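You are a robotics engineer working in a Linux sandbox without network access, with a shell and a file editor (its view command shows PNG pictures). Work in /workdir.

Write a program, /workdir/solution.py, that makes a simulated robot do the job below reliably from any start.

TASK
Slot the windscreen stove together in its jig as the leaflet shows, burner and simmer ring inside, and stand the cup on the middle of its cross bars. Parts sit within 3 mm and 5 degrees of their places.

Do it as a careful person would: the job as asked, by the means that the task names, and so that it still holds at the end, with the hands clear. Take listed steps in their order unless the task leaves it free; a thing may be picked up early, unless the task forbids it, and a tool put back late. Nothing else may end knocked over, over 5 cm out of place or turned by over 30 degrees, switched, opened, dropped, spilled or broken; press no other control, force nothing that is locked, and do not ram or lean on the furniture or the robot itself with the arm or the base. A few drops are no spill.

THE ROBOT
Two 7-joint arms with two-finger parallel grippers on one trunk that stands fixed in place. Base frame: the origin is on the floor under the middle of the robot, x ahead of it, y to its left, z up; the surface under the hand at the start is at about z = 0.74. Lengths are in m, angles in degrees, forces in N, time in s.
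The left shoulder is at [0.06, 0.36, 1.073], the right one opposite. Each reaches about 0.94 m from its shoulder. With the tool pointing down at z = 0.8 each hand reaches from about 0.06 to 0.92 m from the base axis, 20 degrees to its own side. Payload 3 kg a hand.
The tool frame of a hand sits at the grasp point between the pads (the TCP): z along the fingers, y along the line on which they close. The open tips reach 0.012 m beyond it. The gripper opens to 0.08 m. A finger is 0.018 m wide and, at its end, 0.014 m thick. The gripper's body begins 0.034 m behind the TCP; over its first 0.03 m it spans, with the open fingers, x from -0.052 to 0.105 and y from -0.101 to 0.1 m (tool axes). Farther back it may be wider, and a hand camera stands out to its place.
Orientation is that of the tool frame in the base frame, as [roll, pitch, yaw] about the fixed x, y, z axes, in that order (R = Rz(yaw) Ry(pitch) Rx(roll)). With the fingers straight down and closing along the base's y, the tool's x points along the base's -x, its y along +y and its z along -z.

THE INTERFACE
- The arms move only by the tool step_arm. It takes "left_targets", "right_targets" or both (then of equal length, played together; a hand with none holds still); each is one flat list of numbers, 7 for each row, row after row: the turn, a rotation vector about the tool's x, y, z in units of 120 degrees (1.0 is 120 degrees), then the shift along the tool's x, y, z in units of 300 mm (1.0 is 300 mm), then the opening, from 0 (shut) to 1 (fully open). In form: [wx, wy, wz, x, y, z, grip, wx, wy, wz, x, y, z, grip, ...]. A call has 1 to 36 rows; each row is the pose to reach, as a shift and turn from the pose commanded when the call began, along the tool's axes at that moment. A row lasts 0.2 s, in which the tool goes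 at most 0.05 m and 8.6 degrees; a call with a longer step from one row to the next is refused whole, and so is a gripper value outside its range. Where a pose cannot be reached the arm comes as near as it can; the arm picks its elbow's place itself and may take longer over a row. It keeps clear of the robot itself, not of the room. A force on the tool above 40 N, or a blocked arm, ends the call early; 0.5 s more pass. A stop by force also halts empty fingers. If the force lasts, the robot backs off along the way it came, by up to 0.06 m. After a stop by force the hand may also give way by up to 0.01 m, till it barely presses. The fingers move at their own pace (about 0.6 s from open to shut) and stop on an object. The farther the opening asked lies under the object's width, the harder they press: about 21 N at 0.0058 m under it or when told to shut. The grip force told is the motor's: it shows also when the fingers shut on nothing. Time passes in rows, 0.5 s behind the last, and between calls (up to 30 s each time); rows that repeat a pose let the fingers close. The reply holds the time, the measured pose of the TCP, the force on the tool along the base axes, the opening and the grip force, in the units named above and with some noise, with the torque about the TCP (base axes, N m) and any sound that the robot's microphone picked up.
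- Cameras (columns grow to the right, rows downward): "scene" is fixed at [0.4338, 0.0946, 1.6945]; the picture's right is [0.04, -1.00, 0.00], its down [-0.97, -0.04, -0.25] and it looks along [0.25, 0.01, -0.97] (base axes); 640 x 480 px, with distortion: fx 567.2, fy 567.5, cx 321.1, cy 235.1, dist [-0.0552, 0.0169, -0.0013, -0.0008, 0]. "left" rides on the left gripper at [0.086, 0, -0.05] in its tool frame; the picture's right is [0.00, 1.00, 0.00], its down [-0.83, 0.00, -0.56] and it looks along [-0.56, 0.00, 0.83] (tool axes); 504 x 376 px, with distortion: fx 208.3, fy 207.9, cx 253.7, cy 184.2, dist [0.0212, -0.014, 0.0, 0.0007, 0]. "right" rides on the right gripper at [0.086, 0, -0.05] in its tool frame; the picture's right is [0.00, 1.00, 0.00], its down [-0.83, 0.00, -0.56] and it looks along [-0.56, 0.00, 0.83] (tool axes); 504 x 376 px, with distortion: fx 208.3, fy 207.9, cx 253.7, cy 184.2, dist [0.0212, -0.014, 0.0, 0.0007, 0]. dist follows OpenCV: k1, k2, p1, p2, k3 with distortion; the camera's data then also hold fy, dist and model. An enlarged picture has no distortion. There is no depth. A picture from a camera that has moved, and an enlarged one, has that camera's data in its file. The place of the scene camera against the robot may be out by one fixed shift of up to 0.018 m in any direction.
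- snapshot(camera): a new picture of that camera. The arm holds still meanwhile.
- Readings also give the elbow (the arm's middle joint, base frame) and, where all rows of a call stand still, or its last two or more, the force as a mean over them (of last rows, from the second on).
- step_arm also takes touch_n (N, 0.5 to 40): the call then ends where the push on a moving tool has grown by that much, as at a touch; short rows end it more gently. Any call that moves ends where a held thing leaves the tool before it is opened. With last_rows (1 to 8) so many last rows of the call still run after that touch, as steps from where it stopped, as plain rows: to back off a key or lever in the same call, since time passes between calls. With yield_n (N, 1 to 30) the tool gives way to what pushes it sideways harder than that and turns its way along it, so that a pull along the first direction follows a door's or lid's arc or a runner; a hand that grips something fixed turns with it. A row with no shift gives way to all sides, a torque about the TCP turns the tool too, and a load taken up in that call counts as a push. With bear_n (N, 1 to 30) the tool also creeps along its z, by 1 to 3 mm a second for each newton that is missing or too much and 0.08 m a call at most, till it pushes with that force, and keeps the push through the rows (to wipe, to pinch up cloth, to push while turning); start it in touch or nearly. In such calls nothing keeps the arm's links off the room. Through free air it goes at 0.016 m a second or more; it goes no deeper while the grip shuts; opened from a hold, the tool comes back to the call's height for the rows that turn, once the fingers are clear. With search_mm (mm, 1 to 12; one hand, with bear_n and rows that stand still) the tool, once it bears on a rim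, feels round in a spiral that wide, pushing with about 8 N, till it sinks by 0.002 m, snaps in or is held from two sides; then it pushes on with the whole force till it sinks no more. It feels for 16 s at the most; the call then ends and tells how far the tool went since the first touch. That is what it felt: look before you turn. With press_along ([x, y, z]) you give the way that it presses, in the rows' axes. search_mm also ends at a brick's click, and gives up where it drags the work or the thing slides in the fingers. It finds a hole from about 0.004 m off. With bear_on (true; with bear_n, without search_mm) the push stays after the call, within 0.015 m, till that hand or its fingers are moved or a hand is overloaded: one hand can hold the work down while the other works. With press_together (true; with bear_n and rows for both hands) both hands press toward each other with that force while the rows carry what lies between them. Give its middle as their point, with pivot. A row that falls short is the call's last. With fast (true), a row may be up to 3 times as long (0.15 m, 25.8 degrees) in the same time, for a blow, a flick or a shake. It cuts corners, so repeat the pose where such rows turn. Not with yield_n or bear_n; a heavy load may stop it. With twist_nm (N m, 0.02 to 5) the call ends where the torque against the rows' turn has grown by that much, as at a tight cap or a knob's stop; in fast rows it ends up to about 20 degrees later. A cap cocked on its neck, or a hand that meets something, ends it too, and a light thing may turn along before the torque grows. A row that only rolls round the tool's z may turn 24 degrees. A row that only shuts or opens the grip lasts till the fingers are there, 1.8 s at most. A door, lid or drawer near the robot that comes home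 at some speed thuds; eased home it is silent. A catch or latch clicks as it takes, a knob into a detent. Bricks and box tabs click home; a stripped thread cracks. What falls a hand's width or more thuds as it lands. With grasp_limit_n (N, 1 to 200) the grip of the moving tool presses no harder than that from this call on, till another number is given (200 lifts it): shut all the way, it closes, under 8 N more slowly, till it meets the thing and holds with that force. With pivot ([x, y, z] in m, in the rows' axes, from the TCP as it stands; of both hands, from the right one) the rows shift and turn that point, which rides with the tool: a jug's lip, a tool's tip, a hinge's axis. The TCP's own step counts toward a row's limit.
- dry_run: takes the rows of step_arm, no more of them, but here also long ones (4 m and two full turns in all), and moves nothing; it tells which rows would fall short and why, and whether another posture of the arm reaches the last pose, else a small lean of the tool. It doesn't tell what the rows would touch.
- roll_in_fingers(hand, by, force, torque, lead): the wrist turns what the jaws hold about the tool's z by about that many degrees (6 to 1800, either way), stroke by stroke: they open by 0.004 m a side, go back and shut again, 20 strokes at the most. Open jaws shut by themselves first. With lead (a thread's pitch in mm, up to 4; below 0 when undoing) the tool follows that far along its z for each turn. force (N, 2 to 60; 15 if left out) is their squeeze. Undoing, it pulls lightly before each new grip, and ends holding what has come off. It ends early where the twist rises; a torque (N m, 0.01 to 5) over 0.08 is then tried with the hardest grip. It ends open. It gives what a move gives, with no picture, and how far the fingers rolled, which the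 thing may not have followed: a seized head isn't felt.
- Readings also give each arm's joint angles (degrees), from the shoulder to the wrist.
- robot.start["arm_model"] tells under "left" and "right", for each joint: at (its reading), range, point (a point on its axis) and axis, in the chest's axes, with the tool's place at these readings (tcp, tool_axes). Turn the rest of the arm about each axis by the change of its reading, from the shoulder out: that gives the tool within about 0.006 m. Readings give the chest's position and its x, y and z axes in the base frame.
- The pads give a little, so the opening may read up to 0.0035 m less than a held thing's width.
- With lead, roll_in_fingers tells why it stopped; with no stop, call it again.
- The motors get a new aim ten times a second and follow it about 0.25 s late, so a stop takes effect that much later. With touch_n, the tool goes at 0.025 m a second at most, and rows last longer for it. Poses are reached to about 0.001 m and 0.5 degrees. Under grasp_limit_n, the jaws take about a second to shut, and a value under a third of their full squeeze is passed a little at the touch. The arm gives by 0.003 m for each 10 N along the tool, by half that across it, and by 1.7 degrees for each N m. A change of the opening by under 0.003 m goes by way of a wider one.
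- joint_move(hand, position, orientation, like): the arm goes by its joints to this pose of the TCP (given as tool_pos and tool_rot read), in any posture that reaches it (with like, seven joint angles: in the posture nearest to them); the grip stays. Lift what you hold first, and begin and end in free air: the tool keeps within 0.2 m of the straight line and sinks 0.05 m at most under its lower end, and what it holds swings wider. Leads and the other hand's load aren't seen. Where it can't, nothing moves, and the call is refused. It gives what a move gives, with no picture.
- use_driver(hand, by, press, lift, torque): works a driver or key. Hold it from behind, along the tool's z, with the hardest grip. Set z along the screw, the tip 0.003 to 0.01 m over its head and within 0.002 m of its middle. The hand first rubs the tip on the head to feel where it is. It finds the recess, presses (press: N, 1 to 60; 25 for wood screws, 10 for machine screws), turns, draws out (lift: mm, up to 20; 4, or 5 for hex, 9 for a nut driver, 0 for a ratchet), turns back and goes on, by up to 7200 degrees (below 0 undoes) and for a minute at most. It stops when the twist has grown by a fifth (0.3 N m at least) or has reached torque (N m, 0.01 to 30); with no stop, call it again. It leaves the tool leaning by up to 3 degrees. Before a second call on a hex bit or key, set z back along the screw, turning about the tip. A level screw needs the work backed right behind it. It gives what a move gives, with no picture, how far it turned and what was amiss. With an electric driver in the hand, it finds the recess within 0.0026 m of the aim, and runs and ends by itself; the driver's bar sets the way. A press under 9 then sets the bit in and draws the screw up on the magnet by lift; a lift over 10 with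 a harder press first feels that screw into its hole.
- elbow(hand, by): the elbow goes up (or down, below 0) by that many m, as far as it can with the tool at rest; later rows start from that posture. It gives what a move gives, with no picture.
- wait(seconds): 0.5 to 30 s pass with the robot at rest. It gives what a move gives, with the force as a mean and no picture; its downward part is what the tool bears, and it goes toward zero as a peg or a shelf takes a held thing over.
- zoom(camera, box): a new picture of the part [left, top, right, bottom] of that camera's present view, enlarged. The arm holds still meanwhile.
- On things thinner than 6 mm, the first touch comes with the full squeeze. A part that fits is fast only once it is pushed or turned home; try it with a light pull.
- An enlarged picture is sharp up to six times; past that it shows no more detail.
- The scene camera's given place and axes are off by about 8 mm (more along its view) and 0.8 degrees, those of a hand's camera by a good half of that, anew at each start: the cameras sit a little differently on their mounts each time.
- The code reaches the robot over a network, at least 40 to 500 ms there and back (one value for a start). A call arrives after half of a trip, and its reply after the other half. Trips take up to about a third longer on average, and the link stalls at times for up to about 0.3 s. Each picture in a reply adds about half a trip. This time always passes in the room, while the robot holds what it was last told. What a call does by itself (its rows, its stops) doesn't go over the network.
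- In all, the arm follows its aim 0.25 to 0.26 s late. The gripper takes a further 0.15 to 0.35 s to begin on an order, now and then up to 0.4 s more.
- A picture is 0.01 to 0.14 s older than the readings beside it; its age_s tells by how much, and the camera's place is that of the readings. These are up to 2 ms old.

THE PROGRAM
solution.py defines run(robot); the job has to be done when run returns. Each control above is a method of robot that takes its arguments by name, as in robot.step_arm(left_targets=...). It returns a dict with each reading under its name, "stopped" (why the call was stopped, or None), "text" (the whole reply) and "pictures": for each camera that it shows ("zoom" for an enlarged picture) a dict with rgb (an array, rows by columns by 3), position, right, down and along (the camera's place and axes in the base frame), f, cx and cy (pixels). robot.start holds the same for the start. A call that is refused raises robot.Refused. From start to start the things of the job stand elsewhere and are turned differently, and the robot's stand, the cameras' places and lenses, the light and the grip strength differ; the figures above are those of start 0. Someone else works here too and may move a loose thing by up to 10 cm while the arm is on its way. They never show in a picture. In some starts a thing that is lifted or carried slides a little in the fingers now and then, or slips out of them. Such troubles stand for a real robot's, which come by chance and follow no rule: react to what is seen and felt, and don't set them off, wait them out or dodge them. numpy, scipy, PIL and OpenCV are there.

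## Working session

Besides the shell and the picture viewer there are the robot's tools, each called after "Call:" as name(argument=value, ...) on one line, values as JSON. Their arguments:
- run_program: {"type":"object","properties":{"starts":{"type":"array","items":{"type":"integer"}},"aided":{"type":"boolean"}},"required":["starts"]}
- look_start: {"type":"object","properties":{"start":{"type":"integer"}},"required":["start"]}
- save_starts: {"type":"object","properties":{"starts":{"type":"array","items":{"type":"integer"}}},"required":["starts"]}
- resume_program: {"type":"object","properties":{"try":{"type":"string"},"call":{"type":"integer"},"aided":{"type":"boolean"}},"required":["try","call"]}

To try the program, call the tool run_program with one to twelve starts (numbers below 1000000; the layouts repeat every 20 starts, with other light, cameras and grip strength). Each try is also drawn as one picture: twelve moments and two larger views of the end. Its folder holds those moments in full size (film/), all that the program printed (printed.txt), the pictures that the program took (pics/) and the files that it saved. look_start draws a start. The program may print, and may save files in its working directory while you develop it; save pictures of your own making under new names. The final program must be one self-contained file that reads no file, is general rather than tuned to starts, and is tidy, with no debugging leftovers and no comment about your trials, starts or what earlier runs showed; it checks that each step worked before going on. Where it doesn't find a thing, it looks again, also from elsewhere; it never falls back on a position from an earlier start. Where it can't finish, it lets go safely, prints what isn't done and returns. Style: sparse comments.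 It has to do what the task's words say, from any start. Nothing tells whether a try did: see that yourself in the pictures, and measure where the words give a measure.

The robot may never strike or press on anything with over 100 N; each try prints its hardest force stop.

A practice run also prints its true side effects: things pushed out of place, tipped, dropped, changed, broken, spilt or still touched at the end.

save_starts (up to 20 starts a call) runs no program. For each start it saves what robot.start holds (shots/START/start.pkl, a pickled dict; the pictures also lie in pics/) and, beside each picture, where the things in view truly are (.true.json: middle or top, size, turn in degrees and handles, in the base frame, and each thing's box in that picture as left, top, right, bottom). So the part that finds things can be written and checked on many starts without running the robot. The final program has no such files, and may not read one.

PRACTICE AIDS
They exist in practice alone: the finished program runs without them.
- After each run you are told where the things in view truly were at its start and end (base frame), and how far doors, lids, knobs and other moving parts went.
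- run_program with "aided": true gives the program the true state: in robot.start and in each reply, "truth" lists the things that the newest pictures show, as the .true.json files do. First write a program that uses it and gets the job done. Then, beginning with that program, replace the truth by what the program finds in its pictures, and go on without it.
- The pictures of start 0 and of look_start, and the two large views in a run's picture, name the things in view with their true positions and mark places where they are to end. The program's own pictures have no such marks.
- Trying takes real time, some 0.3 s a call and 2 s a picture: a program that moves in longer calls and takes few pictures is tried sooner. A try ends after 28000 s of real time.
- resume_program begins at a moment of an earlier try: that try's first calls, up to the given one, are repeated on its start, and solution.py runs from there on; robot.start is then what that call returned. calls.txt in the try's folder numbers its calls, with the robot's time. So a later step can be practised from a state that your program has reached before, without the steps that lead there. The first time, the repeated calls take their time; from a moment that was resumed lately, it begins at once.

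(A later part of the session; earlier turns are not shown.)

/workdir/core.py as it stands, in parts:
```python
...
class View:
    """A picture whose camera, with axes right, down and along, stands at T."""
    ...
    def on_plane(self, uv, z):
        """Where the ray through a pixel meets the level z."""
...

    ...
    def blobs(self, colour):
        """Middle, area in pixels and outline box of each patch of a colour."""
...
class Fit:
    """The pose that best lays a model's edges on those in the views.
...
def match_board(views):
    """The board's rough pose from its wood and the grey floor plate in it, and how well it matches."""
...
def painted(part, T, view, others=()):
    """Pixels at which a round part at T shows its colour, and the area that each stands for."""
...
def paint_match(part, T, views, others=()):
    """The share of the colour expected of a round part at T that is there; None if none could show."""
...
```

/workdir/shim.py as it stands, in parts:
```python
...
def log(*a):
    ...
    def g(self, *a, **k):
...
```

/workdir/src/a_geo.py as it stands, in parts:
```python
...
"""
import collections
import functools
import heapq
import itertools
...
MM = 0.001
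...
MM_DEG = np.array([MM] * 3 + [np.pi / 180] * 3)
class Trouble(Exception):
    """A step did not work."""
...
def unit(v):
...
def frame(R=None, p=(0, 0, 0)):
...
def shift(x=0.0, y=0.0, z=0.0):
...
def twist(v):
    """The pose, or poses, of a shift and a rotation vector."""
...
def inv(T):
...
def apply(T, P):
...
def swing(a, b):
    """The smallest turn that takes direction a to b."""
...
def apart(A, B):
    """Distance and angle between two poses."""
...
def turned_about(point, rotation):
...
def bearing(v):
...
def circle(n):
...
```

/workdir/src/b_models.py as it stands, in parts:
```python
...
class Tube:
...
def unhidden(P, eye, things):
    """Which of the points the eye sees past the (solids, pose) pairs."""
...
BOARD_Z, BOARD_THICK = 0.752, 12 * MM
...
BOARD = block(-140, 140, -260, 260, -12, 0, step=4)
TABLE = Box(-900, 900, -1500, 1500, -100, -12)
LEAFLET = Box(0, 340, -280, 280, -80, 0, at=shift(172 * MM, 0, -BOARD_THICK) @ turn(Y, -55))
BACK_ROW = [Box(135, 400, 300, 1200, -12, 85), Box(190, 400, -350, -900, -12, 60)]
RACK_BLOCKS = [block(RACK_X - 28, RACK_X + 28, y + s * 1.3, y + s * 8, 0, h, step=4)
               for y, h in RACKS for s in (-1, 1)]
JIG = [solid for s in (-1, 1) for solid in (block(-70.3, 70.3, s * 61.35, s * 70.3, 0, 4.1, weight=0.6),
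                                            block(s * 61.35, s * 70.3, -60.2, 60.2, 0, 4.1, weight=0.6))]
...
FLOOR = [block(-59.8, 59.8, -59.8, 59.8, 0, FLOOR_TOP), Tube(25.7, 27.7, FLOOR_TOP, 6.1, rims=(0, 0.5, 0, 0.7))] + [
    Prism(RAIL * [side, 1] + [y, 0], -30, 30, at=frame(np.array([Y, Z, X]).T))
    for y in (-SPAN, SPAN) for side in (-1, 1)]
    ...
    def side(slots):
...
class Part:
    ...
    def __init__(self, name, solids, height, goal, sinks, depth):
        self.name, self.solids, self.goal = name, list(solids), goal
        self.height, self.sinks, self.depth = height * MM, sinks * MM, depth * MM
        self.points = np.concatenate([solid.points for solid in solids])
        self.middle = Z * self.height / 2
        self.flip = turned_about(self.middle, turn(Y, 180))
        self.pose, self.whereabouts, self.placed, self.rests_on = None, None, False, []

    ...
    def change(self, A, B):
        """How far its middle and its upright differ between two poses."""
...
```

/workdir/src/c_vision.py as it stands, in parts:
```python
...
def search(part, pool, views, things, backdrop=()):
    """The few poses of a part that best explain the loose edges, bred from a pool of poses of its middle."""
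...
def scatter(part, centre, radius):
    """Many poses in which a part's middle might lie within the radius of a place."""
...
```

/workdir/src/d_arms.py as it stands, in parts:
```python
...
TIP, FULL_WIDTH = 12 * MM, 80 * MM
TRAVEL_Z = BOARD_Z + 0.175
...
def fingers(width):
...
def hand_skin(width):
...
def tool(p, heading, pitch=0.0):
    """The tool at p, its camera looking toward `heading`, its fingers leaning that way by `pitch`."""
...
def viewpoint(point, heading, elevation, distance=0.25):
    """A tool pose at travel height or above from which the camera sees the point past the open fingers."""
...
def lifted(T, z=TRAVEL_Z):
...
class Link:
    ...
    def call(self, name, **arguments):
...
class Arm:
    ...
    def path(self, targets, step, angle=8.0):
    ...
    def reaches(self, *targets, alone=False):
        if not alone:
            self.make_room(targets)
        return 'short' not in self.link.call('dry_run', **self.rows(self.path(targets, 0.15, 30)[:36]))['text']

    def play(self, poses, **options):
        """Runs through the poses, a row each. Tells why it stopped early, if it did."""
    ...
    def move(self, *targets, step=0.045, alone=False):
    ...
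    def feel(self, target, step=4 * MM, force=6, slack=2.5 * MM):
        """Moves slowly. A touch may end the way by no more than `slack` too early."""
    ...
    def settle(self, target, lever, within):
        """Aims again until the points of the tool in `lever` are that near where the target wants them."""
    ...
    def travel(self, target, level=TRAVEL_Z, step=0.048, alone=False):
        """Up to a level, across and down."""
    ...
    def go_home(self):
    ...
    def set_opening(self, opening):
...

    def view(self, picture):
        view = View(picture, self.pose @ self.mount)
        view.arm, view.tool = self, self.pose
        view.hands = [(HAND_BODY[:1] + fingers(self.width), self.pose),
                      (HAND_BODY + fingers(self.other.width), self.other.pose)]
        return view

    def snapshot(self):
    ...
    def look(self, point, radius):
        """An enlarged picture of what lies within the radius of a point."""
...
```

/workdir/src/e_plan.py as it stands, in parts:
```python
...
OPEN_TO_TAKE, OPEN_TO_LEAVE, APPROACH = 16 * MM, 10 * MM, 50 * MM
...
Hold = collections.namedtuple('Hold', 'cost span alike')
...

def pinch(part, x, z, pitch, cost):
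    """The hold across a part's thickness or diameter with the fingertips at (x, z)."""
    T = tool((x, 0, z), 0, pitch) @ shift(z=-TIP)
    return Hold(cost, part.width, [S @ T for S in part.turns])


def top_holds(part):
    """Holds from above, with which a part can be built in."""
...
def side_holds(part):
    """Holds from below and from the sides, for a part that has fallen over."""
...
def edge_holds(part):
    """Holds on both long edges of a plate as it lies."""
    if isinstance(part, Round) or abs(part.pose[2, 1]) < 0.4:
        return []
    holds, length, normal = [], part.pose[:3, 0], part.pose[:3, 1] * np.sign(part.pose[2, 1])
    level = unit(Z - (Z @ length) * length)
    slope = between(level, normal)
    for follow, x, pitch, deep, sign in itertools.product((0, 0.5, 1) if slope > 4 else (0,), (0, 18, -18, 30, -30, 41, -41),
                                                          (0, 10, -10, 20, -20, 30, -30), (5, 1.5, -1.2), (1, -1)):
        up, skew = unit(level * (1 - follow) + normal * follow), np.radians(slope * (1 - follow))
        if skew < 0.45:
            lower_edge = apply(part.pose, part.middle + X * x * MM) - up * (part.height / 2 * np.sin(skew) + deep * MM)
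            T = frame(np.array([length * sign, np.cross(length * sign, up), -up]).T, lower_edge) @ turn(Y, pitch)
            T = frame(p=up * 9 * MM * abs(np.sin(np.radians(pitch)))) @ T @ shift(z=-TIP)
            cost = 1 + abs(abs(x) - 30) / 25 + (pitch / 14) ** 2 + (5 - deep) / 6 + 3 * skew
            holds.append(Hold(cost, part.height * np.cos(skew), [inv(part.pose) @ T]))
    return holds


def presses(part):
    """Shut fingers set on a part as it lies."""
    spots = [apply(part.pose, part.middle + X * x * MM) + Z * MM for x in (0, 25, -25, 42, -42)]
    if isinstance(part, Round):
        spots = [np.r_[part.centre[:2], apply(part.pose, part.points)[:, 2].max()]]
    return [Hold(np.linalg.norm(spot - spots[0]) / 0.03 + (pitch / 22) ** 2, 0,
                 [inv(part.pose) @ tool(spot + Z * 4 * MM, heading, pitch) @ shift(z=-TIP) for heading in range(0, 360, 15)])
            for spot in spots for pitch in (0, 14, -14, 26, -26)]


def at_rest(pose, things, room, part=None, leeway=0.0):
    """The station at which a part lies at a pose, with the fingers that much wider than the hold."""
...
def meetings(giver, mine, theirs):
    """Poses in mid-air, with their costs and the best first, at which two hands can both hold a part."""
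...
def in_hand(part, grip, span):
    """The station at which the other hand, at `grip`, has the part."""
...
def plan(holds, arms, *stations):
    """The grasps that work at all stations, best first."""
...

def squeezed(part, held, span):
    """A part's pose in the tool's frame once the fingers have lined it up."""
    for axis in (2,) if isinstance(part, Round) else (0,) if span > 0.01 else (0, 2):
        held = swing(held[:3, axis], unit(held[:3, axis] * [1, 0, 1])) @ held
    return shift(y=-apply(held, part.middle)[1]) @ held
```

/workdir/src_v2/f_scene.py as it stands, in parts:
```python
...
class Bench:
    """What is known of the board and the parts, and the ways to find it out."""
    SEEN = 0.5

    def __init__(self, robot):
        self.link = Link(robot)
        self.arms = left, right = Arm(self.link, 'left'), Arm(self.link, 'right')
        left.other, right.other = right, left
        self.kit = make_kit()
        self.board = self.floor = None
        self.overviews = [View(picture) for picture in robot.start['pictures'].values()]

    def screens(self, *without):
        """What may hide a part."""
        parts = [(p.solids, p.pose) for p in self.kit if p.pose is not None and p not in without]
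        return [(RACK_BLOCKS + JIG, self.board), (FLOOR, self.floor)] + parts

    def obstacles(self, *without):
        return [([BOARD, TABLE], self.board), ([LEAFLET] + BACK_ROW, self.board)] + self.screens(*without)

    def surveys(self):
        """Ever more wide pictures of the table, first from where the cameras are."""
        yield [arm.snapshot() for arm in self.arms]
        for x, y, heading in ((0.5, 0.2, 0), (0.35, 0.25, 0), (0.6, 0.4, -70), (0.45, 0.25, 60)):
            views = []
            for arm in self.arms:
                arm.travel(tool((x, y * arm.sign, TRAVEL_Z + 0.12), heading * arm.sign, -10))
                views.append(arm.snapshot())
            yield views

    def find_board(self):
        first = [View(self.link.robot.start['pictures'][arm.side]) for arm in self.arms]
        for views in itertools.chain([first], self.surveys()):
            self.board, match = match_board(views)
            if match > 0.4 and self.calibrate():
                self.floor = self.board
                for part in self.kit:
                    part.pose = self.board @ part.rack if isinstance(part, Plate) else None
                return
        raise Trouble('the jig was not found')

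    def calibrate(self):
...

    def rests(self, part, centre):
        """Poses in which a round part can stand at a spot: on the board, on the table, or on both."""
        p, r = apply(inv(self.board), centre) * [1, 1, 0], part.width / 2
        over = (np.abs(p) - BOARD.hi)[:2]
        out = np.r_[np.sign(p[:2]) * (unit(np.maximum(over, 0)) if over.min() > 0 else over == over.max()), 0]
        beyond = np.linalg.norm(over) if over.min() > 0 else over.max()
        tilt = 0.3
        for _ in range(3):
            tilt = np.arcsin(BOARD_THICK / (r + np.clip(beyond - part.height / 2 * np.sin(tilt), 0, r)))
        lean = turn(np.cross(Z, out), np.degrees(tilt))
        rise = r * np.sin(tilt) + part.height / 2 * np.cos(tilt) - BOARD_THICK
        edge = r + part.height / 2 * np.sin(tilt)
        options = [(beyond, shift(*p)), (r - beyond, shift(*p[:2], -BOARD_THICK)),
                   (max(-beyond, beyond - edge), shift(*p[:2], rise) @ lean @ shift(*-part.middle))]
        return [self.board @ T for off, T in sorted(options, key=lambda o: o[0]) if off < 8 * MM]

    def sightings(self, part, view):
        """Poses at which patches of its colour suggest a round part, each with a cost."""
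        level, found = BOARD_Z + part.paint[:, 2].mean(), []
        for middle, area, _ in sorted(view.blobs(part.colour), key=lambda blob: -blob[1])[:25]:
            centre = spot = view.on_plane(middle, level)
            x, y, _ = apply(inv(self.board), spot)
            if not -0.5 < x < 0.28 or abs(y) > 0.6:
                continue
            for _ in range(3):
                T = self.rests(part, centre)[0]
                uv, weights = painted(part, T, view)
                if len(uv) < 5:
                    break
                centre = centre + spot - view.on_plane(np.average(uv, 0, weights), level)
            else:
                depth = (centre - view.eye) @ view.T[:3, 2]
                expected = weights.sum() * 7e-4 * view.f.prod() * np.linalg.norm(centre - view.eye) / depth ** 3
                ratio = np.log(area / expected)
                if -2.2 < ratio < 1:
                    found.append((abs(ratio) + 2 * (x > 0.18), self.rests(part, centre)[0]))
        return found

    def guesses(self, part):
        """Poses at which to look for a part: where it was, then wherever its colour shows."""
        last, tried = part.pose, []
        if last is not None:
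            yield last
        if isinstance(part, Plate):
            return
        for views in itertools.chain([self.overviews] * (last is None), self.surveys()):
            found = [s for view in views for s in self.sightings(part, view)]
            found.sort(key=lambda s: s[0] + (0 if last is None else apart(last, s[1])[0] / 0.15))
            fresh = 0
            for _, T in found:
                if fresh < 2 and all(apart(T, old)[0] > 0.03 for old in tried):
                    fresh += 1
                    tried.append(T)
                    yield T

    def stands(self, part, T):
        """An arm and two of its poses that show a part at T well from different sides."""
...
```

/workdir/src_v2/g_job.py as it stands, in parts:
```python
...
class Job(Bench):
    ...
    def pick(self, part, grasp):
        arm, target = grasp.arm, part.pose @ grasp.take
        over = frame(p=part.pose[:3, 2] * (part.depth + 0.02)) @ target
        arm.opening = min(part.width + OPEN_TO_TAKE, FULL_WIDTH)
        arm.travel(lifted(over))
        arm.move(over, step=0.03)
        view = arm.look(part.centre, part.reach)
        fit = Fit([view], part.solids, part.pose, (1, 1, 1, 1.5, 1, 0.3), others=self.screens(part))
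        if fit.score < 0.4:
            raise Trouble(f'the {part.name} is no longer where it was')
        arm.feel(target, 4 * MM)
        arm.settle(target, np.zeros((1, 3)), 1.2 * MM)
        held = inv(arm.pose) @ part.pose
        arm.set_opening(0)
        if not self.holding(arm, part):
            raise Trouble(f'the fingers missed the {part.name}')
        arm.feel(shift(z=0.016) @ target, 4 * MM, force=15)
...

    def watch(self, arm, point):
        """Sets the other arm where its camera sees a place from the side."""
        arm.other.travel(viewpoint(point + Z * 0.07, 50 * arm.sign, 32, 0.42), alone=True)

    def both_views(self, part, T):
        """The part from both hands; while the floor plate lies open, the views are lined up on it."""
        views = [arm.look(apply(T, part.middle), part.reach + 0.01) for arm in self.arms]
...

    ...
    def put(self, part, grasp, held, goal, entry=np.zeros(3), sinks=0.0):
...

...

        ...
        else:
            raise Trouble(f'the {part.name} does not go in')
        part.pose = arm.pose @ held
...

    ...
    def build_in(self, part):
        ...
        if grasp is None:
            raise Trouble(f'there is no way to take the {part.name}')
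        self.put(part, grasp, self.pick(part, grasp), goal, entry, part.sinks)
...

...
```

```bash
cd /workdir && python3 - <<'E'
def sub(f, a, b):
    s = open(f).read(); assert s.count(a) == 1, (f, a, s.count(a)); open(f, 'w').write(s.replace(a, b))
f = 'src/d_arms.py'
sub(f, '''        return 'short' not in self.link.call('dry_run', **self.rows(self.path(targets, 0.15, 30)[:36]))['text']
''', '''        rows = self.rows(self.path(targets, 0.15, 30)[:36])
        verdict = self.link.call('dry_run', **rows)['text']
        if 'other arm' in verdict and not alone:
            self.other.go_home()
            verdict = self.link.call('dry_run', **rows)['text']
        return 'short' not in verdict
''')
sub(f, '''    def view(self, picture):''', '''    def withdraw(self):
        """Lets go of anything, backs away along the fingers and goes home."""
        if apart(self.aim, self.home)[0] > 0.01:
            self.set_opening(self.width + 12 * MM)
            self.play(self.path([self.aim @ shift(z=-0.09)], 0.015))
            self.move(lifted(self.aim), alone=True)
        self.opening = FULL_WIDTH
        self.go_home()

    def view(self, picture):''')
f = 'src/e_plan.py'
sub(f, '''                 [inv(part.pose) @ tool(spot + Z * 4 * MM, heading, pitch) @ shift(z=-TIP) for heading in range(0, 360, 15)])
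            for spot in spots for pitch in (0, 14, -14, 26, -26)]''', '''                 [inv(part.pose) @ tool(spot + Z * 6 * MM, heading, pitch) @ shift(z=-TIP)])
            for spot, pitch, heading in itertools.product(spots, (0, 14, -14, 27, -27), range(0, 360, 20))]''')
sub(f, "lower_edge = apply(part.pose", "tip = apply(part.pose")
sub(f, "-up]).T, lower_edge)", "-up]).T, tip)")
sub(f, '''def squeezed(''', '''def passing(giver, part, grip, span, put, again=True):
    """The other hand's grasp of a held part: one that suits the station `put`, or one from which to pass it back."""
    station = in_hand(part, grip, span)
    grasp = next(plan(top_holds(part), [giver.other], put, station), None)
    if grasp is None and again:
        for between_grasp in itertools.islice(plan(side_holds(part), [giver.other], station), 8):
            back = passing(giver.other, part, between_grasp.tools[-1], between_grasp.span, put, False)
            if back:
                return between_grasp._replace(cost=between_grasp.cost + back.cost)
    return grasp


def levelled(part, T, steep=0.6):
    """A part at T, turned about its middle by the least that lets it rest on a level."""
    axis = T[:3, 1 if isinstance(part, Plate) else 2]
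    rest = Z * np.copysign(1, axis[2]) if abs(axis[2]) >= steep else unit(axis * [1, 1, 0])
    return turned_about(apply(T, part.middle), swing(axis, rest)) @ T


def squeezed(''')
sub(f, '''def pinch(part''', '''def gap(P, things, but=()):
    """The least distance from any of the points to any of the things."""
    return min(solid.distance(apply(inv(pose), P)).min() for solids, pose in things for solid in solids if solid not in but)


def pinch(part''')
s = open(f).read().replace('between_grasp', 'spare'); open(f, 'w').write(s)

f = 'src/f_scene.py'
s = open(f).read()
a, b = s.index('    def rests(self'), len(s)
s = s[:a] + '''    def sightings(self, part, view):
        """Places at which patches of its colour suggest a round part, each with a cost."""
        foot, found = BOARD_Z - BOARD_THICK / 2, []
        level = foot + part.paint[:, 2].mean()
        for middle, area in sorted(view.blobs(part.colour), key=lambda blob: -blob[1])[:25]:
            centre = spot = view.on_plane(middle, level)
            x, y, _ = apply(inv(self.board), spot)
            if not -0.5 < x < 0.28 or abs(y) > 0.7:
                continue
            for _ in range(3):
                uv, weights = painted(part, shift(*centre[:2], foot), view)
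                if len(uv) < 5:
                    break
                centre = centre + spot - view.on_plane(np.average(uv, 0, weights), level)
            else:
                depth = (centre - view.eye) @ view.T[:3, 2]
                expected = weights.sum() * 7e-4 * view.f.prod() * np.linalg.norm(centre - view.eye) / depth ** 3
                ratio = np.log(area / expected)
                if -2.5 < ratio < 1.2:
                    cost = abs(ratio) + 2 * (x > 0.18) + 1.5 * self.taken(part, centre, 0.035)
                    found.append((cost, np.r_[centre[:2], foot] + part.middle))
        return found

    def taken(self, part, point, radius):
        """Whether another part is known to be at a point."""
        return any(p is not part and p.pose is not None and np.linalg.norm(p.centre - point) < radius for p in self.kit)

    def guesses(self, part):
        """Places to search for a part, with their radii: where it was, where its colour shows, and all over the table."""
        if part.pose is not None:
            yield part.centre, self.NEAR
        known, tried = part.whereabouts is not None, []
        last = np.r_[(part.whereabouts if known else self.board[:3, 3])[:2], BOARD_Z]
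        grid = apply(self.board, [(x, y, 0) for x in (-0.27, -0.1, 0.07) for y in np.linspace(-0.51, 0.51, 7)])
        places = [last] * 2 * known + sorted(grid, key=lambda place: np.linalg.norm(place - last))
        surveys = itertools.chain([self.overviews] * (not known), self.surveys()) if isinstance(part, Round) else ()
        for place, views in itertools.zip_longest(places, surveys, fillvalue=()):
            found, fresh = [s for view in views for s in self.sightings(part, view)], 0
            for _, centre in sorted(found, key=lambda s: s[0] + known * np.linalg.norm(s[1] - last) / 0.15):
                if fresh < 2 and all(np.linalg.norm(centre - old) > 0.025 for old in tried):
                    fresh += 1
                    tried.append(centre)
                    yield centre, self.NEAR
            yield place, self.WIDE

    def stands(self, part, centre, radius, expected):
        """An arm and those of its poses that show a place well from different sides."""
        wide, screens = radius > self.NEAR, self.screens(part)
        P = centre + np.r_[circle(12), circle(24) * 2] * radius * 0.35 + Z * 5 * MM
        if expected:
            P = apply(expected[0], part.points[::len(part.points) // 60] * 0.9 + part.middle * 0.1)
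        best = (np.inf, None, [])
        for arm in self.arms:
            options = []
            for heading, elevation in itertools.product(range(-100, 101, 20), (34, 46, 58, 70)):
                stand = viewpoint(centre, heading, elevation, max(0.25, 2.6 * radius))
                cost = 0.5 * arm.strain(stand) + abs(elevation - (60 if wide else 46)) / 40 + abs(heading) / 200
                cost += 8 * np.linalg.norm(centre - arm.shoulder) + self.chance.random() * (wide or self.setbacks > 0)
                if np.isfinite(cost):
                    eye = (stand @ arm.mount)[:3, 3]
                    cost += 5 * (1 - unhidden(P, eye, screens).mean())
                    if expected and isinstance(part, Plate):
                        cost += 2 * (1 - abs(unit(eye - centre) @ expected[0][:3, 1]))
                    options.append((cost, heading, stand))
            for some in itertools.combinations(options, 2 + wide):
                cost = sum(o[0] for o in some) + sum(abs(b[1] - a[1] - 80) / 30 for a, b in zip(some, some[1:]))
                if cost / len(some) < best[0]:
                    order = 1 if apart(some[0][2], arm.aim)[1] < apart(some[-1][2], arm.aim)[1] else -1
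                    best = (cost / len(some), arm, [o[2] for o in some[::order]])
        return best[1:]

    def study(self, part, centre, radius, expected=()):
        """The part's pose, if a look from several sides shows it at an expected pose or within the radius of a place."""
        arm, stands = self.stands(part, centre, radius, expected)
        views, others = [], self.screens(part)
        for stand in stands:
            with contextlib.suppress(Trouble):
                arm.travel(stand)
            views.append(arm.look(centre, max(part.reach + 0.024, 1.1 * radius)))
        if not views:
            return None

        def fits(starts, sigma):
            for T in starts:
                fit = Fit(views, part.solids, T, sigma, T @ shift(*part.middle), others)
                paint = paint_match(part, fit.T, views, others) if isinstance(part, Round) else None
                if fit.score > self.SEEN and (paint is None or paint > 0.12):
                    if not self.taken(part, apply(fit.T, part.middle), 8 * MM):
                        yield fit

        found = list(fits(expected, (3, 1.2, 1, 2.5, 1, 1) if isinstance(part, Plate) else (3, 3, 2, 4, 4, 0)))
        if all(fit.score < self.SURE for fit in found):
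            starts = search(part, scatter(part, centre, radius), views, others, self.backdrop)
            found += fits(starts + [T @ part.flip for T in starts], (2, 2, 2, 3, 3, 2 * isinstance(part, Plate)))
        return max(found, key=lambda fit: fit.merit).T if found else None

    def find(self, part, patience=None):
        """Looks for a part in at most that many places. Tells whether it was found."""
        for k, (centre, radius) in enumerate(itertools.islice(self.guesses(part), patience)):
            T = self.study(part, centre, radius, [part.pose] if k == 0 and part.pose is not None else [])
            if T is not None and radius > self.NEAR:
                T = self.study(part, apply(T, part.middle), self.NEAR, [T, T @ part.flip])
            if T is not None:
                part.pose = T
                part.whereabouts = part.centre
                return True
        return False


'''
open(f, 'w').write(s)
sub(f, "    SEEN = 0.5\n", "    SEEN, SURE = 0.52, 0.68\n    NEAR, WIDE = 0.035, 0.15\n")
sub(f, "        self.board = self.floor = None\n", "        self.board, self.setbacks, self.chance = None, 0, np.random.default_rng(0)\n")
sub(f, '''        return [(RACK_BLOCKS + JIG, self.board), (FLOOR, self.floor)] + parts

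    def obstacles(self, *without):
        return [([BOARD, TABLE], self.board), ([LEAFLET] + BACK_ROW, self.board)] + self.screens(*without)
''', '''        return [([BOARD] + RACK_BLOCKS + JIG, self.board), (FLOOR, self.board)] + parts

    @property
    def backdrop(self):
        return [([LEAFLET] + BACK_ROW, self.board)]

    def obstacles(self, *without):
        return [([TABLE], self.board)] + self.backdrop + self.screens(*without)
''')
sub(f, '''        """Ever more wide pictures of the table, first from where the cameras are."""
        yield [arm.snapshot() for arm in self.arms]
''', '''        """Ever more wide pictures of the table: the hands' from where they are and from elsewhere, then the scene's."""
        def pictures():
            scene = self.link.call('snapshot', camera='scene')['pictures']['scene']
            return [arm.snapshot() for arm in self.arms] + [View(scene)]

        yield pictures()
''')
sub(f, '''            views = []
            for arm in self.arms:
                arm.travel(tool((x, y * arm.sign, TRAVEL_Z + 0.12), heading * arm.sign, -10))
                views.append(arm.snapshot())
            yield views
''', '''            for arm in self.arms:
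                arm.travel(tool((x, y * arm.sign, TRAVEL_Z + 0.12), heading * arm.sign, -10))
            yield pictures()
''')
sub(f, "the hands' from where they are and from elsewhere, then the scene's.", "first from where the cameras are.")
sub(f, "match_board(views)", "match_board(views[:2])")
sub(f, '''                self.floor = self.board
                for part in self.kit:
                    part.pose = self.board @ part.rack if isinstance(part, Plate) else None
''', '''                for part in self.kit:
                    if isinstance(part, Plate):
                        part.pose = self.board @ part.rack
                        part.whereabouts = part.centre
''')
sub('src/a_geo.py', "import collections\n", "import collections\nimport contextlib\n")
E
cat > src/g_hands.py <<'E'
# ---------------------------------------------------------------- handling

class Hands(Bench):
    """The ways to take, carry, pass on and set down a part."""

    def first_in_reach(self, grasps, *poses):
        """The first grasp for which the arm says that it reaches the part at these poses."""
        for grasp in itertools.islice(grasps, 14):
            tools = [pose @ T for pose, T in zip(poses, grasp.tools)]
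            if grasp.arm.reaches(*[W for T in tools for W in (lifted(T), T, lifted(T))]):
                return grasp
        return None

    def approach(self, arm, target):
        """Travels to a pose; below the tops of the parts the hand goes by touch."""
        lowest = apply(target, hand_skin(arm.opening))[:, 2].min()
        clear = lifted(target, target[2, 3] + BOARD_Z + 0.07 - lowest)
        arm.travel(clear)
        if clear is not target:
            arm.feel(target, 5 * MM)

    def grip(self, arm, part, pose, span):
        """Shuts the fingers on a part that is at a pose."""
        held = squeezed(part, inv(arm.pose) @ pose, span)
        arm.set_opening(0)
        arm.load, arm.held, arm.span = part, held, span
        if not arm.holding:
            arm.load = None
            raise Trouble(f'the fingers missed the {part.name}')

    def pick(self, part, grasp):
        arm, target = grasp.arm, part.pose @ grasp.tools[0]
        arm.opening = min(grasp.span + OPEN_TO_TAKE, FULL_WIDTH)
        self.approach(arm, target @ shift(z=-APPROACH))
        view = arm.look(part.centre, part.reach)
        if Fit([view], part.solids, part.pose, (1, 1, 1, 1.5, 1, 0.5), others=self.screens(part)).score < 0.4:
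            raise Trouble(f'the {part.name} is no longer where it was')
        part.misses += 1
        if grasp.span == part.width:
            arm.feel(target)
            arm.settle(target, np.zeros((1, 3)), 1.2 * MM)
        else:
            # The edges of a lying plate are caught with the fingertips on whatever it lies on.
            arm.feel(target @ shift(z=-6 * MM))
            arm.feel(target @ shift(z=5 * MM), 0.7 * MM, force=3, slack=8 * MM)
        self.grip(arm, part, part.pose, grasp.span)
        part.pose = None
        arm.feel(shift(z=0.016) @ arm.aim, force=15)
        part.misses = 0

    def carry(self, arm, target):
        """Takes the load across, just high enough to clear everything should it slide to the fingertips."""
        load, hand = apply(arm.held, arm.load.points), hand_skin(arm.span)
        hangs = max(max(arm.load.depth - (load @ T[2, :3]).min(), -(hand @ T[2, :3]).min()) for T in (arm.aim, target))
        far = np.linalg.norm((target - arm.aim)[:2, 3]) > 0.04 or apart(target, arm.aim)[1] > 20
        arm.travel(target, max(target[2, 3], far * (BOARD_Z + 0.076 + hangs)), step=0.035)

    def watch(self, arm, point):
        """Sets the other arm where its camera sees a place from the side."""
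        watcher, sides = arm.other, collections.deque([(52, 0.43), (72, 0.46), (35, 0.5), (90, 0.48)])
        sides.rotate(-(self.setbacks // 2 % 2))
        stands = [viewpoint(point + Z * 0.07, heading * arm.sign, 32, distance) for heading, distance in sides]
        if not any(np.allclose(watcher.goal, stand, atol=2e-3) for stand in stands):
            within = (S for S in stands if np.isfinite(watcher.strain(S)) and watcher.reaches(S, alone=True))
            watcher.travel(next(within, watcher.home), alone=True)

    def both_views(self, part, T, around=0.01):
        """The part from both hands; while the floor plate lies open, the views are lined up on it."""
        views = [arm.look(apply(T, part.middle), part.reach + around) for arm in self.arms]
        if not any(p.placed and isinstance(p, Plate) for p in self.kit):
            others = self.screens(part)[2:] + [(part.solids, T)]
            for view in views:
                fit = Fit([view], FLOOR, self.board, (0.4, 0.4, 0.4, 0.1, 0.1, 0.1), view.T, others)
                if fit.score > 0.65 and fit.count > 80:
                    view.T = self.board @ inv(fit.T) @ view.T
        return views

    def measure(self, arm):
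        """Finds how the load sits in the fingers. Tells whether that is much as was thought."""
        part, before, others = arm.load, arm.held, self.screens()

        def fit(held, spread):
            sigma = (spread, 0.5, spread, 0.7 if arm.span == part.width else 3, 1.5 * spread, 0.5)
            return Fit(views, part.solids, arm.pose @ held, sigma, arm.pose, others)

        if not arm.holding:
            raise Trouble(f'the {part.name} has slipped out of the fingers')
        views = self.both_views(part, arm.pose @ before)
        best = fit(before, 2)
        if best.score < self.SURE:
            views, n = self.both_views(part, shift(z=-0.012) @ arm.pose @ before, 0.03), 40000
            moves = self.chance.normal(size=(n, 6)) * [8, 0.5, 8, 2, 35, 1] * MM_DEG * self.chance.choice([0.2, 1], (n, 1))
            pool = arm.pose @ twist(moves) @ before @ shift(*part.middle)
            pool[:, 2, 3] -= self.chance.uniform(0, part.depth, n)
            slid = [min((inv(arm.pose) @ T @ S for S in part.turns), key=lambda held: apart(held, before)[1])
                    for T in search(part, pool, views, others)]
            best = max((fit(squeezed(part, held, arm.span), 2.5) for held in [before] + slid), key=lambda f: f.merit)
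        if best.score < self.SEEN:
            raise Trouble(f'the {part.name} is not seen in the fingers')
        arm.held = inv(arm.pose) @ best.T
        return np.all(np.less(part.change(before, arm.held), (5 * MM, 6)))

    def hand_over(self, giver, goal):
        """Passes the load to the other hand in mid-air."""
        part, taker = giver.load, giver.other
        put = at_rest(goal, self.obstacles(), OPEN_TO_LEAVE, part)
        for _ in range(3):
            grasp = passing(giver, part, inv(giver.held), giver.span, put)
            taker.go_home()
            for _, pose in meetings(giver, inv(giver.held), grasp.tools[-1])[:10] if grasp else ():
                way = [pose @ grasp.tools[-1] @ shift(z=-back) for back in (0.17, 0.1, 0)]
                if giver.reaches(lifted(giver.aim), pose @ inv(giver.held), alone=True):
                    self.carry(giver, pose @ inv(giver.held))
                    if taker.reaches(*way, alone=True):
                        break
            else:
                raise Trouble(f'the {part.name} cannot be passed to the other hand')
            taker.opening = min(grasp.span + OPEN_TO_TAKE + 6 * MM, FULL_WIDTH)
            taker.move(*way[:2], alone=True)
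            if self.measure(giver):
                break
            taker.move(way[0], alone=True)
        else:
            raise Trouble(f'the {part.name} keeps sliding in the fingers')
        pose = giver.pose @ giver.held
        target = pose @ grasp.tools[-1]
        taker.move(target @ shift(z=-APPROACH), step=0.02, alone=True)
        taker.feel(target, force=5)
        taker.settle(target, np.array([X, -X]) * 0.02, 0.8 * MM)
        self.grip(taker, part, pose, grasp.span)
        giver.load = None
        giver.withdraw()
        return taker

    def suits(self, arm, goal):
        """The turn of the goal at which the arm can set its load down as it holds it, if there is one."""
        put = at_rest(goal, self.obstacles(), OPEN_TO_LEAVE, leeway=2 * MM)
        holds = [Hold(0, arm.span, [S @ inv(arm.held)]) for S in arm.load.turns]
        grasp = self.first_in_reach(plan(holds, [arm], put), goal)
        return grasp and goal @ grasp.tools[0] @ arm.held

    def lower(self, arm, place, entry, sinks):
        """Lowers the load by touch, from over `entry` into its place. Tells how far it stays above that."""
        sinks /= MM
        heights = np.r_[np.arange(sinks + 3, max(sinks - 5, 4), -1.2), np.arange(sinks - 5, 4, -3.5), np.arange(3, -3, -0.8)]
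        arm.play([frame(p=entry * np.clip(h / max(sinks, 1), 0, 1) + Z * h * MM) @ place @ inv(arm.held) for h in heights],
                 touch_n=6)
        if not arm.holding:
            raise Trouble(f'the {arm.load.name} has slipped out of the fingers')
        return (arm.pose @ arm.held)[2, 3] - place[2, 3]

    def let_go(self, arm, room=OPEN_TO_LEAVE):
        part, arm.load = arm.load, None
        part.pose = arm.pose @ arm.held
        part.whereabouts = part.centre
        arm.set_opening(arm.span + room)
        arm.move(shift(z=0.04) @ arm.aim, step=0.012)
        arm.opening = FULL_WIDTH
        arm.move(lifted(arm.aim))

    def put(self, arm, goal, site, entry=np.zeros(3), sinks=0.0):
        """Sets the load down at its goal while the other hand watches the site. Tells which arm did it."""
        part, place = arm.load, None
        nudges = [np.zeros(3)] * 2 + list(circle(4) * 1.2 * MM)

        def over(height):
            return frame(p=entry + nudges[0] + Z * (sinks + height)) @ place @ inv(arm.held)

        for _ in range(12):
            if place is None:
                place = self.suits(arm, goal)
                if place is None:
                    arm = self.hand_over(arm, goal)
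                    continue
                self.carry(arm, over(max(part.depth + 6 * MM, 0.026)))
            self.watch(arm, site)
            if not self.measure(arm):
                place = None
                continue
            arm.move(over(5 * MM), step=0.01)
            arm.settle(over(5 * MM), apply(arm.held, part.feet), 0.7 * MM)
            if abs(self.lower(arm, place, entry + nudges[0], sinks)) < 2.2 * MM:
                self.let_go(arm)
                return arm
            arm.move(shift(z=over(0.015)[2, 3] - arm.pose[2, 3]) @ arm.pose, step=8 * MM)
            if len(nudges) == 1:
                break
            nudges.pop(0)
        raise Trouble(f'the {part.name} does not go in')

    def free_spots(self, *without):
        """Level places on the board, the farthest from the parts first."""
        others = np.concatenate([apply(p.pose, p.points[::8]) for p in self.kit if p.pose is not None and p not in without])
        spots = [self.board @ shift(x, y) for x in (-0.095, -0.06) for y in np.arange(-0.21, 0.22, 0.035) if abs(y) > 0.13]
        return sorted(spots, key=lambda T: -np.linalg.norm(others - T[:3, 3], axis=1).min())

    def lay_down(self, arm):
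        """Sets the load down by touch on a free part of the board."""
        for spot in self.free_spots():
            T = tool(spot[:3, 3] + Z * 0.19, bearing(spot[:3, 3] - arm.shoulder))
            above = levelled(arm.load, T @ arm.held) @ inv(arm.held)
            below = shift(z=BOARD_Z - 2 * MM - above[2, 3]) @ above
            if np.isfinite(arm.strain(below)) and arm.reaches(lifted(arm.aim), above, below):
                arm.travel(above, step=0.03)
                arm.play(arm.path([below], 3 * MM), touch_n=4)
                return self.let_go(arm, 0.03)
        raise Trouble(f'there is no place to set the {arm.load.name} down')

    def clearings(self, part):
        """Level poses to which a part can be drawn in a straight line, the best first."""
        things, found = self.obstacles(part), []
        lying = levelled(part, part.pose, 0 if isinstance(part, Plate) else 0.6)
        P = apply(part.pose, part.points[::2]) + Z * MM
        touching = min(gap(P, things), 0) - 0.5 * MM
        for way in circle(16):
            for distance in np.arange(0.004, 0.15, 0.004):
                if gap(P + way * distance, things) < touching:
                    break
                T = shift(*way * distance) @ lying
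                on_board = np.all(np.abs(apply(inv(self.board) @ T, part.middle))[:2] < BOARD.hi[:2] - 0.012)
                T[2, 3] += self.board[2, 3] - BOARD_THICK * (not on_board) - apply(T, part.points)[:, 2].min()
                room = gap(apply(T, part.points[::6]), things, [TABLE] + [BOARD] * int(on_board))
                if room > 3 * MM and distance > 0.015:
                    centre = apply(T, part.middle)
                    strain = min(arm.strain(tool(centre, bearing(centre - arm.shoulder))) for arm in self.arms)
                    found.append((distance / 0.05 + 5 * np.exp(-room / 0.014) + min(strain, 4), T))
        return [T for _, T in sorted(found, key=lambda f: f[0])]

    def drag(self, part):
        """Draws a part that cannot be grasped as it lies to a clear place, under the shut fingers."""
        things = self.obstacles(part)
        for T in self.clearings(part)[:40:4]:
            way = apply(T, part.middle) - part.centre
            poses = part.pose, shift(*way) @ part.pose
            grasp = self.first_in_reach(plan(presses(part), self.arms, *(at_rest(P, things, 0) for P in poses)), *poses)
            if grasp:
                break
        else:
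            raise Trouble(f'there is no way to take the {part.name}')
        arm, start = grasp.arm, part.pose @ grasp.tools[0]
        arm.opening = 0
        self.approach(arm, shift(z=0.03) @ start)
        arm.play(arm.path([shift(z=-0.016) @ start], 1.5 * MM), touch_n=3)
        rows = arm.path([shift(*way[:2]) @ arm.aim], max(3 * MM, np.linalg.norm(way) / 34))
        arm.play(rows, bear_n=5, press_along=[float(x) for x in -arm.aim[2, :3]])
        arm.aim = arm.pose
        part.pose, part.whereabouts, part.misses = T, apply(T, part.middle), 0
        arm.move(lifted(arm.aim), step=0.03)
        arm.opening = FULL_WIDTH


E
git mv 2>/dev/null; rm src/g_job.py; cat > src/h_job.py <<'E'
# ---------------------------------------------------------------- the job

class Job(Hands):
    MOST_SETBACKS = 16

    def locate(self, part):
        if not self.find(part):
            raise Trouble(f'the {part.name} was not found')

    def seated(self, part):
        goal = self.board @ part.goal
        off, lean = part.change(part.pose, goal)
        square = isinstance(part, Round) or abs(part.pose[:3, 0] @ goal[:3, 1]) < 0.06
        return off < 2.3 * MM and lean < 4 and square

    def inspect(self, part):
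        """Whether a part that was just let go sits in its place."""
        sigma = (1.5, 1.5, 1.5, 2.5, 2.5, 0 if isinstance(part, Round) else 1)
        views = self.both_views(part, part.pose)
        fit = Fit(views, part.solids, part.pose, sigma, part.pose @ shift(*part.middle), self.screens(part))
        if fit.score > self.SEEN:
            part.pose = fit.T
        return fit.score > self.SEEN and self.seated(part)

    def target(self, part):
        """The part's goal, and the shift at which it meets the tops of the parts that take it."""
        goal = self.board @ part.goal
        tops = [apply(p.pose, Z * p.height) - apply(self.board @ p.goal, Z * p.height) for p in part.rests_on]
        entry = np.mean(tops, 0) * [1, 1, 0] if tops and part.sinks else np.zeros(3)
        return (frame(p=entry) @ goal, np.zeros(3)) if isinstance(part, Round) else (goal, entry)

    def stations(self, part, goal, *without):
        things = self.obstacles(part, *without)
        return at_rest(part.pose, things, OPEN_TO_TAKE, part), at_rest(goal, things, OPEN_TO_LEAVE, part)

    def choose(self, part, goal):
        """The best grasp that takes a part to a goal, if need be by way of the other hand."""
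        take, put = self.stations(part, goal)
        grasp = self.first_in_reach(plan(top_holds(part), self.arms, take, put), part.pose, goal)
        if grasp:
            return grasp
        grasps = []
        for arm in self.arms:
            for grasp in itertools.islice(plan(top_holds(part) + side_holds(part) + edge_holds(part), [arm], take), 6):
                onward = passing(arm, part, grasp.tools[0], grasp.span, put)
                if onward:
                    grasps.append(grasp._replace(cost=grasp.cost + onward.cost / 2))
        return self.first_in_reach(iter(sorted(grasps, key=lambda g: g.cost)), part.pose)

    def in_the_way(self, part, goal):
        """A loose round part without which this one would be much easier to take, if there is one."""
        def cost(*without):
            grasp = next(plan(top_holds(part), self.arms, *self.stations(part, goal, *without)), None)
            return grasp.cost if grasp else np.inf

        loose = [p for p in self.kit if isinstance(p, Round) and p is not part and p.pose is not None and not p.placed]
        near = [p for p in loose if min(np.linalg.norm(p.centre - P) for P in (part.centre, goal[:3, 3])) < 0.17]
        now = cost() if near else 0
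        return next((p for p in near if now > 6 and cost(p) < now - 2), None)

    def set_aside(self, part):
        self.locate(part)
        for spot in self.free_spots(part)[:4]:
            grasp = self.choose(part, spot)
            if grasp:
                self.pick(part, grasp)
                self.put(grasp.arm, spot, spot[:3, 3])
                return
        self.drag(part)

    def fetch(self, part, goal):
        """Takes a part up, first making room for the fingers if there is none. Tells which arm has it."""
        other = self.in_the_way(part, goal)
        if other:
            self.set_aside(other)
            self.locate(part)
        for _ in range(4):
            normal = part.pose[:3, 1]
            if isinstance(part, Plate) and abs(normal[2]) < 0.08 and part.pose[2, 2] > 0.9:
                # A plate leans in its slot; held at that lean it would wedge there.
                part.pose = turned_about(part.pose[:3, 3], swing(normal, unit(normal * [1, 1, 0]))) @ part.pose
            grasp = self.choose(part, goal) if part.misses < 2 else None
            if grasp:
                self.pick(part, grasp)
                return grasp.arm
            part.misses = 0
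            self.drag(part)
            self.locate(part)
        raise Trouble(f'there is no way to take the {part.name}')

    def build_in(self, part):
        goal, entry = self.target(part)
        arm = next((arm for arm in self.arms if arm.load), None)
        if arm is None:
            self.locate(part)
            if self.seated(part):
                part.placed = True
                return
            arm = self.fetch(part, goal)
        arm = self.put(arm, goal, self.board[:3, 3], entry, part.sinks)
        self.watch(arm, self.board[:3, 3])
        if not self.inspect(part):
            raise Trouble(f'the {part.name} does not sit in its place')
        part.placed = True

    def clear_hands(self, keep=None):
        """Empties the hands of all but the part to keep, and takes the empty ones away."""
        for arm in self.arms:
            if arm.load and arm.width < 0.4 * MM:
                part, arm.load, here = arm.load, None, arm.pose[:3, 3]
                back = (part.whereabouts - here) * [1, 1, 0]
                part.whereabouts = here + unit(back) * min(np.linalg.norm(back), 0.04)
        for arm in sorted(self.arms, key=lambda arm: arm.load is not None):
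            if arm.load and not (arm.load is keep and arm.holding):
                self.lay_down(arm)
            if arm.load is None:
                arm.withdraw()

    def recover(self, part, tries):
        """Gets back to a known state after a setback with a part."""
        self.clear_hands(keep=part if tries % 2 else None)
        if any(arm.load for arm in self.arms):
            return
        fallen = [p for p in self.kit if p.pose is None and p.whereabouts is not None]
        for p in fallen:
            self.locate(p)
        if fallen or tries > 1:
            for p in reversed(self.kit):
                covered = any(q.placed and p in q.rests_on for q in self.kit)
                if p.placed and not covered and self.find(p, 3):
                    p.placed = self.seated(p)

    def work(self):
        self.find_board()
        if self.board[1, 3] < 0:
            first, second = self.kit[4:6]
            first.goal, second.goal = second.goal, first.goal
        for part in reversed(self.kit[1:]):
            if isinstance(part, Round):
                self.find(part, 8)
        failed, tries = None, collections.Counter()
        while not all(part.placed for part in self.kit):
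            try:
                if failed:
                    self.recover(failed, tries[failed])
                part = failed = next(part for part in self.kit if not part.placed)
                self.build_in(part)
                failed = None
            except Trouble:
                self.setbacks += 1
                tries[failed] += 1
                if self.setbacks > self.MOST_SETBACKS:
                    raise


def run(robot):
    job = Job(robot)
    try:
        job.work()
    except Trouble as trouble:
        print(f'Stopped because {trouble}. Not in place:', ', '.join(p.name for p in job.kit if not p.placed))
    finally:
        try:
            job.clear_hands()
        except Trouble as trouble:
            print(f'The hands may not be clear: {trouble}.')
E
sed -i 's/self.pose, self.whereabouts, self.placed, self.rests_on = None, None, False, \[\]/self.pose = self.whereabouts = None\n        self.placed, self.rests_on, self.misses = False, [], 0/' src/b_models.py
./build.sh && python3 -c "import core" && wc -l core.py
```

```text
1644 core.py
```

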